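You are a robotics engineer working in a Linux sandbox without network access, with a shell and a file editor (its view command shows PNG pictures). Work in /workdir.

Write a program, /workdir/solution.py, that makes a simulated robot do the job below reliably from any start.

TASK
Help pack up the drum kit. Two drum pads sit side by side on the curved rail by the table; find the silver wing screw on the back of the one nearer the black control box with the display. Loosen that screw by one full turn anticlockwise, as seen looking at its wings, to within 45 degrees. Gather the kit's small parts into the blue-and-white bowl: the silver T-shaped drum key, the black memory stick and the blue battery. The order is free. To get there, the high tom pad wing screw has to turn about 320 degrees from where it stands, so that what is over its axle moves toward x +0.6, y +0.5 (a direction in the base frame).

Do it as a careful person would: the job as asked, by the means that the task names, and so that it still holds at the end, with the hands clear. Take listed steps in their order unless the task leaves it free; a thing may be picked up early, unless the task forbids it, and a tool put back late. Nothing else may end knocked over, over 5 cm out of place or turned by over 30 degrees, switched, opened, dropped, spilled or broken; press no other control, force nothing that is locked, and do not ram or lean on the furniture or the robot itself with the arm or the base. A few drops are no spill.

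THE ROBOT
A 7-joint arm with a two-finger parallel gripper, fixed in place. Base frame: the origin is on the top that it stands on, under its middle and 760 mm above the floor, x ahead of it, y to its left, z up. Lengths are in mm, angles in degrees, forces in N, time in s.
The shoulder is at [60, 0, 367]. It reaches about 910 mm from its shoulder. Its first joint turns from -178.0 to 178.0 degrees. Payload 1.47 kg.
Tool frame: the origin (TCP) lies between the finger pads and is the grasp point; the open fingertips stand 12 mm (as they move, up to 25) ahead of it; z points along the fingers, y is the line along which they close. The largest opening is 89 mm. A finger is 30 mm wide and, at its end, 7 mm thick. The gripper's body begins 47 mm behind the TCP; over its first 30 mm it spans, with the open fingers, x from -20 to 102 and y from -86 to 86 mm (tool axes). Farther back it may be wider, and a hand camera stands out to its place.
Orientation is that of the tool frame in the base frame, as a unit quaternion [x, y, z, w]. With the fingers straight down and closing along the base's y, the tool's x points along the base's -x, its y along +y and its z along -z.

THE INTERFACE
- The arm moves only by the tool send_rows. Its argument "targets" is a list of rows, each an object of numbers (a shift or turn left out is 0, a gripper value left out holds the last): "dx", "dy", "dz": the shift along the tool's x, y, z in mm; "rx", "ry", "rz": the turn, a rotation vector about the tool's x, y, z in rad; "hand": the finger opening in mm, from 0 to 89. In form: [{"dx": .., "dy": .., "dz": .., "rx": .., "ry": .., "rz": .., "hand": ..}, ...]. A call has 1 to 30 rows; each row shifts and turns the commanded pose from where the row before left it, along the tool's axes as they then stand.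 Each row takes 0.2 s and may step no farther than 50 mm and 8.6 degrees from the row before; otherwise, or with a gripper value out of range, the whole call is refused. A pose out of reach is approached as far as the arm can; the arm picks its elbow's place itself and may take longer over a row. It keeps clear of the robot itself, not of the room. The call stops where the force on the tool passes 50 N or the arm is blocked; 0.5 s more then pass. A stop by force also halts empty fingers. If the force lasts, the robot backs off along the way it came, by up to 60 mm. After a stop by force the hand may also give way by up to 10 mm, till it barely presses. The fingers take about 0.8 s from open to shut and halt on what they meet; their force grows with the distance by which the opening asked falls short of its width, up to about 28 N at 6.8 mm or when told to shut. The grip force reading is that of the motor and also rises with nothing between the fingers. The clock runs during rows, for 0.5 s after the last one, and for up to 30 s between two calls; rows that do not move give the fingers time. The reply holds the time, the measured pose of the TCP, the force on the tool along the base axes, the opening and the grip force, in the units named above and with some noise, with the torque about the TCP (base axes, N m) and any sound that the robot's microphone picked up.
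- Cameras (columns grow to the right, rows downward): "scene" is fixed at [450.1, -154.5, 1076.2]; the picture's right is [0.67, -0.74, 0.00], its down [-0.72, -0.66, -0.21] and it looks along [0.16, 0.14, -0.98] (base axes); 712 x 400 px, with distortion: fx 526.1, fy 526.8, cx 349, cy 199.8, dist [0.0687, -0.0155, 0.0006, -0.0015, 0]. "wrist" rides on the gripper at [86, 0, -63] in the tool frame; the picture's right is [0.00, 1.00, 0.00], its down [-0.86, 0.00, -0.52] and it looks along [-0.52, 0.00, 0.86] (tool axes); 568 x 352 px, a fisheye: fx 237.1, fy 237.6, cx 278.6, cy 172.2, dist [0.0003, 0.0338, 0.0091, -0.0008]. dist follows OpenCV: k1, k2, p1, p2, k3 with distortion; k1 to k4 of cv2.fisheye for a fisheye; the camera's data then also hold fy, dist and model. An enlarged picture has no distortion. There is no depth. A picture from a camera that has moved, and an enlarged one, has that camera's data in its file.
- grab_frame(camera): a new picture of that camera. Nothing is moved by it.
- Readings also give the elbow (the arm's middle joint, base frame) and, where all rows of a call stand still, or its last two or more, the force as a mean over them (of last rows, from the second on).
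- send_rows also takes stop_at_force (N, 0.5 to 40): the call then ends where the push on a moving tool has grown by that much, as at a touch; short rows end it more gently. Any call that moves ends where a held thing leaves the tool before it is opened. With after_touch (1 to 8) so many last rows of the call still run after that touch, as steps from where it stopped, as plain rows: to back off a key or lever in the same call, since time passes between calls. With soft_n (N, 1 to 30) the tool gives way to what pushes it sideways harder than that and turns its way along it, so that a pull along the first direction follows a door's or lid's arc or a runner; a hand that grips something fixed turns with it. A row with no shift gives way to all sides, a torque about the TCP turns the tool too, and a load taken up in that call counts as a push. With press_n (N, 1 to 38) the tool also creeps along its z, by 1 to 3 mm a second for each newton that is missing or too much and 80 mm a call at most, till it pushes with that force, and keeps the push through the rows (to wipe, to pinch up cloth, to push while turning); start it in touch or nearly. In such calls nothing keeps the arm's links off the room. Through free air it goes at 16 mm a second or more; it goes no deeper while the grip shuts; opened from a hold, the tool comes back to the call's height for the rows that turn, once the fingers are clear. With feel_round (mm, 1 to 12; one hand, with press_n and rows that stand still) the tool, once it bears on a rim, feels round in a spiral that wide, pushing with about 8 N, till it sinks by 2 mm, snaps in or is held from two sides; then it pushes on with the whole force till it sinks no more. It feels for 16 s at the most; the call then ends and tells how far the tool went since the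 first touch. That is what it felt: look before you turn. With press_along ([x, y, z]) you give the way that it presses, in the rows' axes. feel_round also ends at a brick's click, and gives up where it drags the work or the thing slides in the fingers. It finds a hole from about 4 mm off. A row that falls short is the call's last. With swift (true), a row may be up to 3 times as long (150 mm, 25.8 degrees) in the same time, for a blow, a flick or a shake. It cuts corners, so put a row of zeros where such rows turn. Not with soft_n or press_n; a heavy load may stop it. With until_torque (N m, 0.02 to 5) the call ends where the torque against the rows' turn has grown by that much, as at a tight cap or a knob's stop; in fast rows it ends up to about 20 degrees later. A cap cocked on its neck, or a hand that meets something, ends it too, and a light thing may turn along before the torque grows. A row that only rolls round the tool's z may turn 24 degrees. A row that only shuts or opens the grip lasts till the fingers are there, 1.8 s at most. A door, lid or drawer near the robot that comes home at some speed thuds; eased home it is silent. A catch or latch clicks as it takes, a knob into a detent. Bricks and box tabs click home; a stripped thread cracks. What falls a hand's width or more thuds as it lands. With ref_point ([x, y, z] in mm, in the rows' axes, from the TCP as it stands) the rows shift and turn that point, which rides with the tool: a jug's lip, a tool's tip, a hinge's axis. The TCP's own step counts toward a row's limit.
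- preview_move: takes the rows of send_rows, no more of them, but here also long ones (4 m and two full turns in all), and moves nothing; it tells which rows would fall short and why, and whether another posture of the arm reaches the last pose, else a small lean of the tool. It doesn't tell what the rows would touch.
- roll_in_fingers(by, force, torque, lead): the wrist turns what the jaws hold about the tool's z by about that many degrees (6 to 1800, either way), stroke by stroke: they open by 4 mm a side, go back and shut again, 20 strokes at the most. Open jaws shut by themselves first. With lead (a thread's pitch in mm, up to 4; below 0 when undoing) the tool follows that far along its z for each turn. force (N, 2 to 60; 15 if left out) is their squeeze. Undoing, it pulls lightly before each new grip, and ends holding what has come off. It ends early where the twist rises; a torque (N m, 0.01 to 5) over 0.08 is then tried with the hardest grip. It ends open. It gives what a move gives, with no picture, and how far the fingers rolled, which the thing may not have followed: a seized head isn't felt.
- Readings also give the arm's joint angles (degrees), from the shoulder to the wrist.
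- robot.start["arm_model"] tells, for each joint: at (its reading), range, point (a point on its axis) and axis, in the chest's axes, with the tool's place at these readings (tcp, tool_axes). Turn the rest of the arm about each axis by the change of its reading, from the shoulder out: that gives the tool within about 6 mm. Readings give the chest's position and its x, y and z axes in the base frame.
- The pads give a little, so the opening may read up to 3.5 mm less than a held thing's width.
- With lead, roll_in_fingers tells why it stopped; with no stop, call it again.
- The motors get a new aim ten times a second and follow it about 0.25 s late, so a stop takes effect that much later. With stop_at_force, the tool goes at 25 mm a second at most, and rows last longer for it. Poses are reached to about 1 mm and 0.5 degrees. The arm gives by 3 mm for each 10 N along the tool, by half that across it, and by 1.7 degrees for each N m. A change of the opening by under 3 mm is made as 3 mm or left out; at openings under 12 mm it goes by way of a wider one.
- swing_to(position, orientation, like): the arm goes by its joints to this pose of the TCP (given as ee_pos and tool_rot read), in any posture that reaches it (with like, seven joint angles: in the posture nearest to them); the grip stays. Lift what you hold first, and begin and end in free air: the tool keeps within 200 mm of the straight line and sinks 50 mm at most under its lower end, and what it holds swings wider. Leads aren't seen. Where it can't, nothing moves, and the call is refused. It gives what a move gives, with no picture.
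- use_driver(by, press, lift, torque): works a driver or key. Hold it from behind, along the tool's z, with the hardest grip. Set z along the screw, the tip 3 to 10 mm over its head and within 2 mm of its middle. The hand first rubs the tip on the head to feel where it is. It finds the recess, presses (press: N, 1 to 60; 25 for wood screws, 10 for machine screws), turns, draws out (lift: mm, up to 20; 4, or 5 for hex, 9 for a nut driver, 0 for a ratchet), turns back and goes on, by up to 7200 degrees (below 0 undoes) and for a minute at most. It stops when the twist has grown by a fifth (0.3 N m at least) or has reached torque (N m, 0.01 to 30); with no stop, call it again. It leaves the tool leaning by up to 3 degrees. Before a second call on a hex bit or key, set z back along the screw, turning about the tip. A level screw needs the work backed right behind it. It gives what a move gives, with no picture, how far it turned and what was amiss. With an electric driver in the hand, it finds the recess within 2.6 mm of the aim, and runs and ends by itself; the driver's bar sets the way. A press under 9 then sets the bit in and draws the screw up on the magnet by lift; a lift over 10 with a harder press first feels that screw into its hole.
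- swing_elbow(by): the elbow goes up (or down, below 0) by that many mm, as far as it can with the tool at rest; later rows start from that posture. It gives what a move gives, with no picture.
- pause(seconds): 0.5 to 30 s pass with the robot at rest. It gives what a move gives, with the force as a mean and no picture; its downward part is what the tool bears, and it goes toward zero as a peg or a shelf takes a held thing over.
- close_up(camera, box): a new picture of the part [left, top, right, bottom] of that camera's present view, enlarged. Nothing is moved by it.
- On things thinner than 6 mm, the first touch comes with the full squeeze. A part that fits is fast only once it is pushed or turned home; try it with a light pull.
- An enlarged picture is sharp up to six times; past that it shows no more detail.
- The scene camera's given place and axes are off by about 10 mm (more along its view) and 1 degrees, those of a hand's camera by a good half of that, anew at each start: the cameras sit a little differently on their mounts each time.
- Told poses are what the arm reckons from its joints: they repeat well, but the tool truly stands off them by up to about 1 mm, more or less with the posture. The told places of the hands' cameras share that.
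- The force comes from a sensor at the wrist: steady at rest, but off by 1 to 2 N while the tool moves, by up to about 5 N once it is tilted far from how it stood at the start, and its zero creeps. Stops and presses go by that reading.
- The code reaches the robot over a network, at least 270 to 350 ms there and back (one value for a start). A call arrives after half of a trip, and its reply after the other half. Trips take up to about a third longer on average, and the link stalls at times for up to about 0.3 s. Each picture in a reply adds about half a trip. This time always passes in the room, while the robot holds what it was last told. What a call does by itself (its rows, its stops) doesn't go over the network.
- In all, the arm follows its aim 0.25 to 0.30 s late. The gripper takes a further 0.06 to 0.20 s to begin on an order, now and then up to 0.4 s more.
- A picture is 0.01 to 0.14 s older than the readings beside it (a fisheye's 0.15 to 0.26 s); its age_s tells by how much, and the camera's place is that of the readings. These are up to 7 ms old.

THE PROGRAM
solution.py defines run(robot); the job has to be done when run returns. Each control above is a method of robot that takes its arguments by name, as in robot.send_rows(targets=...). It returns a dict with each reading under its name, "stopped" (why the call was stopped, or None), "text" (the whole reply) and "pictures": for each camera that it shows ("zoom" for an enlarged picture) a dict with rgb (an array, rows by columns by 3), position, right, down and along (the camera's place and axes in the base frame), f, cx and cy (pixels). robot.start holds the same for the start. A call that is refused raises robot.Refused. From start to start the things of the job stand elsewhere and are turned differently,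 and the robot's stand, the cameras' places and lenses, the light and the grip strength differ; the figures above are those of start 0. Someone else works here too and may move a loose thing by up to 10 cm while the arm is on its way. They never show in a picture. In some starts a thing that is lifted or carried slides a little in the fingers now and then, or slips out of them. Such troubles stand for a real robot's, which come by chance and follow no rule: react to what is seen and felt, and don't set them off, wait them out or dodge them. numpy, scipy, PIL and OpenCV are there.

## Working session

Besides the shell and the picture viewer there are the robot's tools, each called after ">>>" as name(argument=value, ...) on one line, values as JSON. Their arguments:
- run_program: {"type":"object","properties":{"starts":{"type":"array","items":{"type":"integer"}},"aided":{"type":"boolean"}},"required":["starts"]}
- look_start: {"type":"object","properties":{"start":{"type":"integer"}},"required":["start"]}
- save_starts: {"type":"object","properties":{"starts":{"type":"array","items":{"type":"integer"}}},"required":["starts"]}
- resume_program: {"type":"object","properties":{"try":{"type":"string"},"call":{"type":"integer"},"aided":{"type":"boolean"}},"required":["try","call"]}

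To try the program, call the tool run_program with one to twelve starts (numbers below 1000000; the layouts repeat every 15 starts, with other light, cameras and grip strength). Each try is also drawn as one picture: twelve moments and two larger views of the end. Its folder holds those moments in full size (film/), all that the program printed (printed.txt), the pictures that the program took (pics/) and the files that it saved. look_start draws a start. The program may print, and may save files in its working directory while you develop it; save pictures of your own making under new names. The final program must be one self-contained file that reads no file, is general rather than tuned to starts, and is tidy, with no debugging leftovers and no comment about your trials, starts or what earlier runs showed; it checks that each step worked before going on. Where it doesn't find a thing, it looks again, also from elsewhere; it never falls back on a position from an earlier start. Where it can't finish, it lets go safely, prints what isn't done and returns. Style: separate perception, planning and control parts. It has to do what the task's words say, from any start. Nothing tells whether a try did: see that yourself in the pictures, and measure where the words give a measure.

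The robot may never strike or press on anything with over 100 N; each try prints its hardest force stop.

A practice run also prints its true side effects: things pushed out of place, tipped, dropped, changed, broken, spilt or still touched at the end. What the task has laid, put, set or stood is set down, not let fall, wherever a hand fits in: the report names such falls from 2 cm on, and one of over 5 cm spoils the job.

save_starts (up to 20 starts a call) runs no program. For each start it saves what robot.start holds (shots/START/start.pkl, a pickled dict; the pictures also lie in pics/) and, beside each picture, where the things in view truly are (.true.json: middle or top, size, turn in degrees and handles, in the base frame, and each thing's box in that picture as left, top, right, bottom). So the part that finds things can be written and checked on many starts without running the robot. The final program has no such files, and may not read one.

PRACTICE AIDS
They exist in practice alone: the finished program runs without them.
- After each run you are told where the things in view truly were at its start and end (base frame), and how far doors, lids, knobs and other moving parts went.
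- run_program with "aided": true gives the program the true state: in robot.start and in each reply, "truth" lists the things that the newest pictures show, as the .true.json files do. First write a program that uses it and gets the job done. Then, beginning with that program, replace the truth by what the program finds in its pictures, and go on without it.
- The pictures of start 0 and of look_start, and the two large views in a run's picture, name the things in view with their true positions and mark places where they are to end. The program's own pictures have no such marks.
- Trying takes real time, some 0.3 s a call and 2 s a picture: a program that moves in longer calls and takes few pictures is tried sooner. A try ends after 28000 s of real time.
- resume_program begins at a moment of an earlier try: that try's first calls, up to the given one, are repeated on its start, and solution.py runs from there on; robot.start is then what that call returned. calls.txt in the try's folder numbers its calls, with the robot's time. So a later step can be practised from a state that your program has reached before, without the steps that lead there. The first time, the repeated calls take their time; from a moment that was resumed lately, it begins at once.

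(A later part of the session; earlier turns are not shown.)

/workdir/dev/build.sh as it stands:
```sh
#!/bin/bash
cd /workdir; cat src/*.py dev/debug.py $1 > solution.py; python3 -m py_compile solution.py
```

View /workdir/v/m.png

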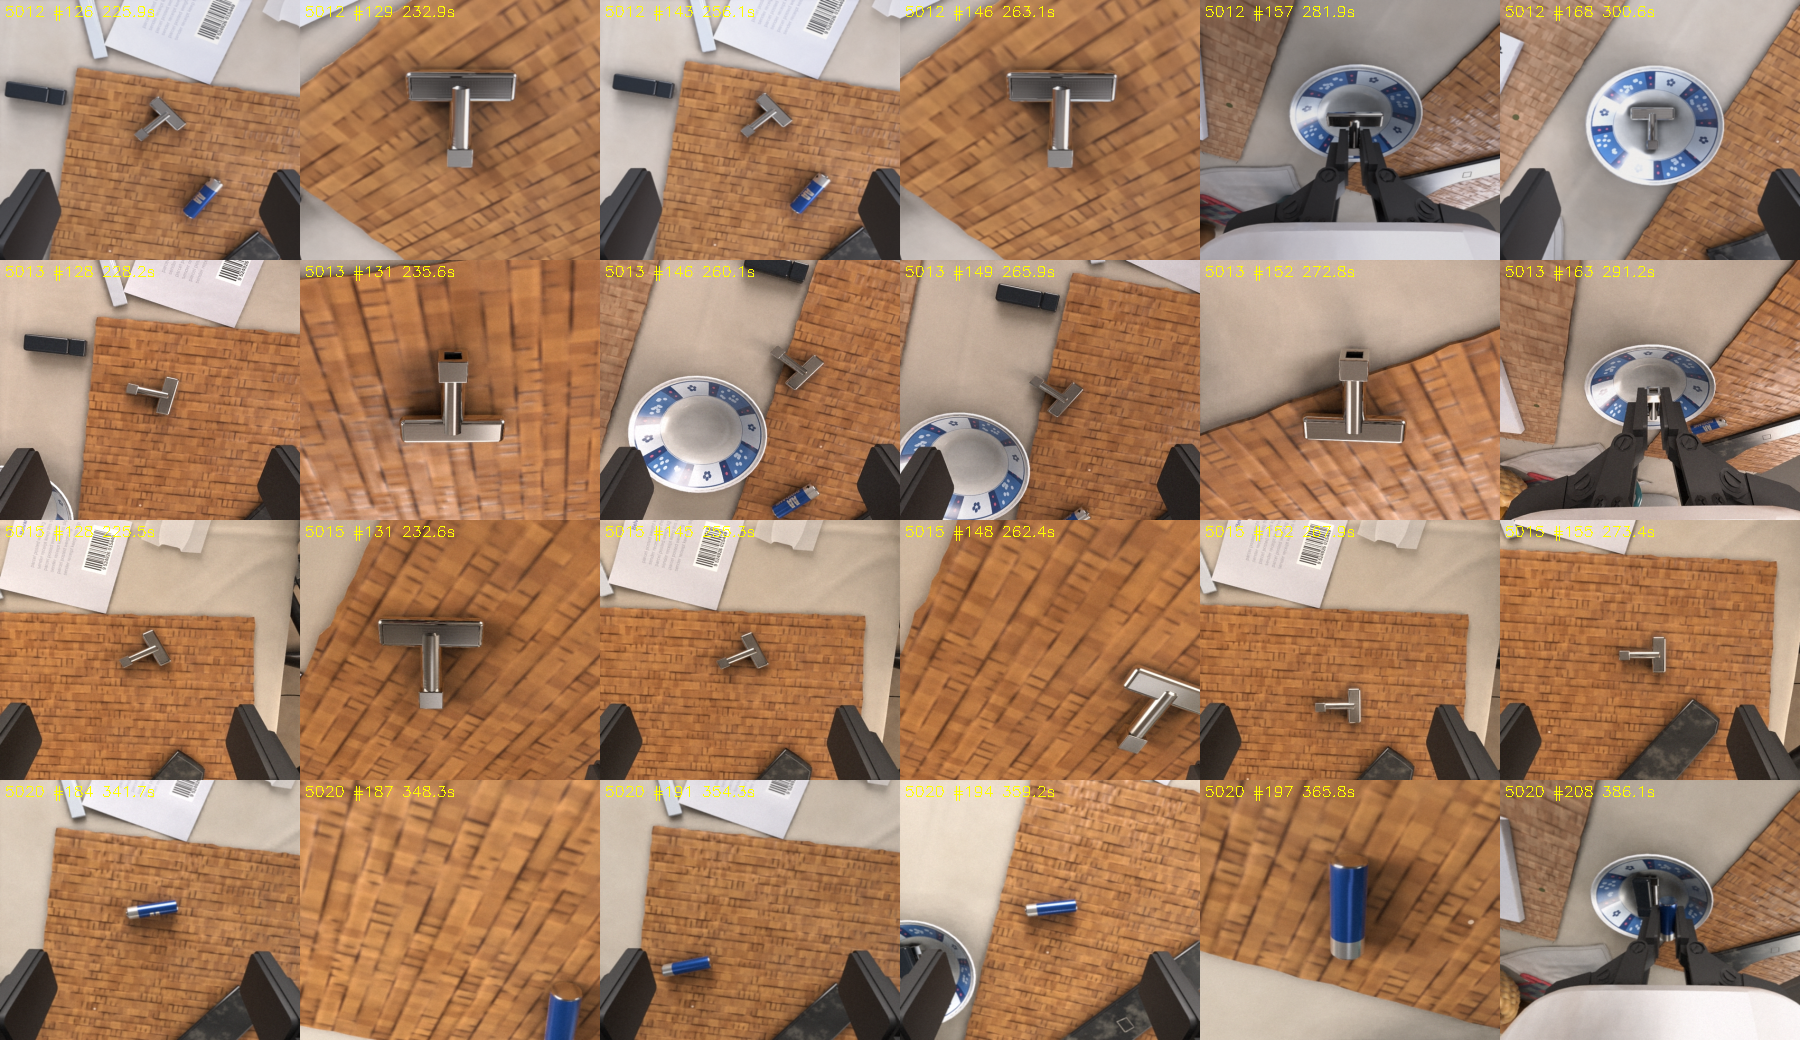

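```bash
cd /workdir && bash dev/build.sh && md5sum solution.py
```

```text
a9136afda3a4d18228f6c6cc3f6ba539  solution.py
```

>>> run_program(starts=[5012,5013,5015], aided=true)

```text
start 5012: the program ran to its end; ended at 395 s after 219 calls; force stops 0; side effects: none; picture: runs/012_start5012/film.png
truly, at the start (base frame, mm): high tom pad wing screw middle [722.0, -231.0, 159.0], turned to -40.0 degrees (shut -1080.0, open 375.0); drum key middle [697.0, 112.0, 8.0], turned 52.0 degrees; small patterned bowl middle [490.0, 248.0, 18.0], turned -101.0 degrees; memory stick middle [710.0, 233.0, 5.0], turned 0.0 degrees; aa battery middle [622.0, 50.0, 10.0], turned 155.0 degrees; teal mug middle [232.0, 216.0, 43.0], turned -33.0 degrees; pouch flap middle [369.0, 82.0, 17.0], turned to 22.0 degrees (shut 0.0, open 150.0)
truly, at the end (base frame, mm): high tom pad wing screw middle [722.0, -231.0, 159.0], turned to -378.0 degrees (shut -1080.0, open 375.0); drum key middle [488.0, 248.0, 10.0], turned 120.0 degrees; small patterned bowl middle [490.0, 248.0, 18.0], turned -101.0 degrees; memory stick middle [487.0, 262.0, 19.0], turned -60.0 degrees; aa battery middle [497.0, 236.0, 19.0], turned -155.0 degrees; d string tuning peg middle [790.0, -176.0, 295.0], turned to -0.0 degrees (shut 0.0, open 360.0); a string tuning peg middle [801.0, -196.0, 268.0], turned to -0.0 degrees (shut 0.0, open 360.0); pouch leather middle [478.0, 29.0, 6.0], turned to -0.0 degrees (shut -70.0, open 70.0); pouch leather middle [519.0, 6.0, 6.0], turned to 0.0 degrees (shut -70.0, open 70.0); pouch leather middle [436.0, 57.0, 6.0], turned to -0.1 degrees (shut -70.0, open 70.0); pouch leather middle [558.0, -19.0, 6.0], turned to -0.0 degrees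 (shut -70.0, open 70.0); pouch flap middle [369.0, 82.0, 17.0], turned to 21.9 degrees (shut 0.0, open 150.0); bamboo placemat middle [533.0, 40.0, 1.0], turned 0.0 degrees; leather tool pouch middle [373.0, 74.0, 8.0], turned 0.0 degrees; low e string tuning peg middle [808.0, -218.0, 241.0], turned to -0.0 degrees (shut 0.0, open 360.0)
truly, parts that move: high tom pad wing screw turns from -1080 (shut) to 375 (open) degrees: -40 at the start, -378 to -40 on the way, -378 at the end; pouch flap turns from 0 (shut) to 150 (open) degrees: 22 at the start, 21.9 to 22 on the way, 21.9 at the end; d string tuning peg turns from 0 (shut) to 360 (open) degrees: -0 at the start, -0 to -0 on the way, -0 at the end; a string tuning peg turns from 0 (shut) to 360 (open) degrees: -0 at the start, -0 to -0 on the way, -0 at the end; pouch leather turns from -70 (shut) to 70 (open) degrees: -0 at the start, -0 to -0 on the way, -0 at the end; pouch leather turns from -70 (shut) to 70 (open) degrees: 0 at the start, 0 to 0 on the way, 0 at the end; pouch leather turns from -70 (shut) to 70 (open) degrees: -0.1 at the start, -0.1 to -0.1 on the way, -0.1 at the end; pouch leather turns from -70 (shut) to 70 (open) degrees: -0 at the start, -0 to -0 on the way, -0 at the end
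The wing screw was loosened by 338 degrees.
The drum key lies in the bowl.
The memory stick lies in the bowl.
The battery lies in the bowl.

start 5013: the program ran to its end; ended at 432 s after 238 calls; force stops 0; side effects: none; picture: runs/012_start5013/film.png
truly, at the start (base frame, mm): high tom pad wing screw middle [772.0, -281.0, 159.0], turned to -40.0 degrees (shut -1080.0, open 375.0); drum key middle [720.0, 87.0, 8.0], turned -7.0 degrees; small patterned bowl middle [575.0, 200.0, 18.0], turned -90.0 degrees; memory stick middle [760.0, 183.0, 5.0], turned 0.0 degrees; aa battery middle [520.0, 90.0, 10.0], turned 143.0 degrees; d string tuning peg middle [840.0, -226.0, 295.0], turned to -0.0 degrees (shut 0.0, open 360.0); a string tuning peg middle [851.0, -246.0, 268.0], turned to -0.0 degrees (shut 0.0, open 360.0)
truly, at the end (base frame, mm): high tom pad wing screw middle [772.0, -281.0, 159.0], turned to -378.2 degrees (shut -1080.0, open 375.0); drum key middle [579.0, 204.0, 9.0], turned -69.0 degrees; small patterned bowl middle [575.0, 202.0, 18.0], turned -89.0 degrees; memory stick middle [571.0, 215.0, 17.0], turned -67.0 degrees; aa battery middle [580.0, 188.0, 17.0], turned -155.0 degrees; pouch flap middle [419.0, 32.0, 17.0], turned to 21.9 degrees (shut 0.0, open 150.0); pouch leather middle [486.0, 7.0, 6.0], turned to -0.1 degrees (shut -70.0, open 70.0); leather tool pouch middle [423.0, 24.0, 8.0], turned 0.0 degrees; pouch leather middle [528.0, -21.0, 6.0], turned to -0.0 degrees (shut -70.0, open 70.0); pouch leather middle [569.0, -44.0, 6.0], turned to 0.0 degrees (shut -70.0, open 70.0); bamboo placemat middle [583.0, -10.0, 1.0], turned 0.0 degrees
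truly, parts that move: high tom pad wing screw turns from -1080 (shut) to 375 (open) degrees: -40 at the start, -378.2 to -40 on the way, -378.2 at the end; d string tuning peg turns from 0 (shut) to 360 (open) degrees: -0 at the start, -0 to -0 on the way, -0 at the end; a string tuning peg turns from 0 (shut) to 360 (open) degrees: -0 at the start, -0 to -0 on the way, -0 at the end; pouch flap turns from 0 (shut) to 150 (open) degrees: 22 at the start, 21.9 to 22 on the way, 21.9 at the end; pouch leather turns from -70 (shut) to 70 (open) degrees: -0.1 at the start, -0.1 to -0.1 on the way, -0.1 at the end; pouch leather turns from -70 (shut) to 70 (open) degrees: -0 at the start, -0 to -0 on the way, -0 at the end; pouch leather turns from -70 (shut) to 70 (open) degrees: 0 at the start, 0 to 0 on the way, 0 at the end; pouch leather turns from -70 (shut) to 70 (open) degrees: -0 at the start, -0 to -0 on the way, -0 at the end
The wing screw was loosened by 338 degrees.
The drum key lies in the bowl.
The memory stick lies in the bowl.
The battery lies in the bowl.

start 5015: the program ran to its end; ended at 431 s after 238 calls; force stops 0; side effects: none; picture: runs/012_start5015/film.png
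truly, at the start (base frame, mm): high tom pad wing screw middle [722.0, -231.0, 159.0], turned to -40.0 degrees (shut -1080.0, open 375.0); drum key middle [704.0, 28.0, 8.0], turned 30.0 degrees; small patterned bowl middle [564.0, 257.0, 18.0], turned 12.0 degrees; memory stick middle [710.0, 233.0, 5.0], turned 0.0 degrees; aa battery middle [457.0, 151.0, 10.0], turned 74.0 degrees; pouch flap middle [369.0, 82.0, 17.0], turned to 22.0 degrees (shut 0.0, open 150.0)
truly, at the end (base frame, mm): high tom pad wing screw middle [722.0, -231.0, 159.0], turned to -377.6 degrees (shut -1080.0, open 375.0); drum key middle [559.0, 260.0, 10.0], turned 117.0 degrees; small patterned bowl middle [563.0, 259.0, 18.0], turned 13.0 degrees; memory stick middle [558.0, 277.0, 19.0], turned -63.0 degrees; aa battery middle [570.0, 244.0, 17.0], turned 20.0 degrees; d string tuning peg middle [790.0, -176.0, 295.0], turned to -0.0 degrees (shut 0.0, open 360.0); a string tuning peg middle [801.0, -196.0, 268.0], turned to -0.0 degrees (shut 0.0, open 360.0); pouch leather middle [478.0, 29.0, 6.0], turned to -0.0 degrees (shut -70.0, open 70.0); pouch leather middle [519.0, 6.0, 6.0], turned to 0.0 degrees (shut -70.0, open 70.0); pouch leather middle [436.0, 57.0, 6.0], turned to -0.1 degrees (shut -70.0, open 70.0); pouch leather middle [558.0, -19.0, 6.0], turned to -0.0 degrees (shut -70.0, open 70.0); pouch flap middle [369.0, 82.0, 17.0], turned to 21.9 degrees (shut 0.0, open 150.0); bamboo placemat middle [533.0, 40.0, 1.0], turned 0.0 degrees; leather tool pouch middle [373.0, 74.0, 8.0], turned 0.0 degrees; low e string tuning peg middle [808.0, -218.0, 241.0], turned to -0.0 degrees (shut 0.0, open 360.0)
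truly, parts that move: high tom pad wing screw turns from -1080 (shut) to 375 (open) degrees: -40 at the start, -377.6 to -40 on the way, -377.6 at the end; pouch flap turns from 0 (shut) to 150 (open) degrees: 22 at the start, 21.9 to 22 on the way, 21.9 at the end; d string tuning peg turns from 0 (shut) to 360 (open) degrees: -0 at the start, -0 to -0 on the way, -0 at the end; a string tuning peg turns from 0 (shut) to 360 (open) degrees: -0 at the start, -0 to -0 on the way, -0 at the end; pouch leather turns from -70 (shut) to 70 (open) degrees: -0 at the start, -0 to -0 on the way, -0 at the end; pouch leather turns from -70 (shut) to 70 (open) degrees: 0 at the start, 0 to 0 on the way, 0 at the end; pouch leather turns from -70 (shut) to 70 (open) degrees: -0.1 at the start, -0.1 to -0.1 on the way, -0.1 at the end; pouch leather turns from -70 (shut) to 70 (open) degrees: -0 at the start, -0 to -0 on the way, -0 at the end
The wing screw was loosened by 337 degrees.
The drum key lies in the bowl.
The memory stick lies in the bowl.
The battery lies in the bowl.
```

```bash
cd /workdir && cp dev/final_solution.py solution.py && md5sum solution.py && for s in 5012 5013 5015; do echo == $s; grep -h "level\|gripped\|LOST\|STOPPED\|SOUND\|set down\|fmax" runs/012_start$s/log.txt | cut -c1-190; done
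```

```text
5e011fc4665f215fcf1c4d27fedf7f5a  solution.py
== 5012
 236.6 level 1.50 True [-0.5 -0.2  0.5] [17.7, 58.8, -9.3, 79.6, 11.8, 42.5, 42.1]
 240.7 gripped 10.40 28.50 [-0.5  0.1 -0.1]
 252.3 set down at 9.15 [-0.4  0.1 -0.4] 10.40
 286.1 level -1.13 True [-1.   0.   0.7] [12.7, 72.6, 14.6, 54.3, -16.7, 54.8, -63.2]
 290.0 gripped 18.00 27.60 [-0.4 -0.1  0.1]
 300.6 set down at 14.83 [-0.7 -0.3  0.3] 18.00
 333.1 level 1.55 True [-0.7  0.1  0.5] [11.5, 46.7, -6.7, 103.6, 9.6, 30.4, 24.1]
 337.1 gripped 14.40 27.70 [-0.7  0.1  0.1]
 348.0 set down at 15.25 [-0.6  0.   0.2] 14.40
 394.4 fmax 3.13 cpu 46.53
== 5013
 243.0 level 2.60 True [-0.3 -0.2  0.8] [-1.7, 65.9, 15.8, 66.8, -18.9, 49.7, -66.2]
 247.0 gripped 10.40 27.80 [ 0.1 -0.3  0.2]
 247.0 STOPPED send_rows stopped in row 3: the held thing left the tool; the commanded pose is 
 248.7 LOST [720.9  96.3  72.2] 0.00 stopped in row 3: the held thing left the tool; the commanded pose is now the measured one
 273.7 level 2.70 True [-0.3 -0.3  1.3] [-0.3, 65.9, 15.1, 66.9, -18.6, 49.4, -67.1]
 277.8 gripped 10.40 28.00 [-0.3 -0.4  0.5]
 289.0 set down at 10.21 [ 0.2 -0.2  0.4] 10.40
 323.2 level -0.45 True [-0.9  0.1  1. ] [10.6, 79.4, 12.9, 41.2, -16.4, 56.8, -67.7]
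 327.2 gripped 18.50 28.30 [-0.5 -0.2  0.4]
 337.9 set down at 15.51 [-0.6 -0.9  0.9] 18.50
 370.8 level 2.35 True [-0.5 -0.4  0.7] [27.1, 36.6, -13.5, 125.8, 24.2, 19.8, 30.7]
 374.8 gripped 14.30 27.60 [-0.4 -0.2  0. ]
 385.5 set down at 13.15 [-0.4 -0.4  0.1] 14.30
 432.1 fmax 6.24 cpu 50.28
== 5015
 244.4 level 2.80 True [-0.3  0.   0.4] [13.3, 59.2, -13.1, 79.4, 16.6, 43.2, 54.3]
 248.3 gripped 10.60 28.30 [ 0.  -0.1  0. ]
 248.3 STOPPED send_rows stopped in row 3: the held thing left the tool; the commanded pose is 
 249.8 LOST [698.7  38.6  73.1] 0.00 stopped in row 3: the held thing left the tool; the commanded pose is now the measured one
 274.3 level 3.00 True [-0.6 -0.1 -0.1] [13.7, 58.7, -12.9, 80.3, 16.0, 42.8, 53.9]
 278.2 gripped 10.60 27.70 [-0.5 -0.1 -0.2]
 289.7 set down at 10.15 [-0.7 -1.  -0.2] 10.60
 323.1 level 0.27 True [-0.6 -0.1 -0.2] [13.4, 72.5, 13.8, 53.9, -16.3, 55.2, -62.1]
 327.3 gripped 18.20 28.30 [-0.4 -0.1 -0.4]
 337.4 set down at 15.39 [-0.7  0.  -0.1] 18.20
 369.9 level 3.05 True [-0.6  0.2  0.5] [-13.3, 36.5, 27.9, 132.6, -49.8, 21.3, -17.0]
 373.8 gripped 14.50 27.40 [-0.8  0.3 -0.4]
 384.5 set down at 11.81 [-0.4  0.4 -0.2] 14.50
 430.7 fmax 2.97 cpu 49.79
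```

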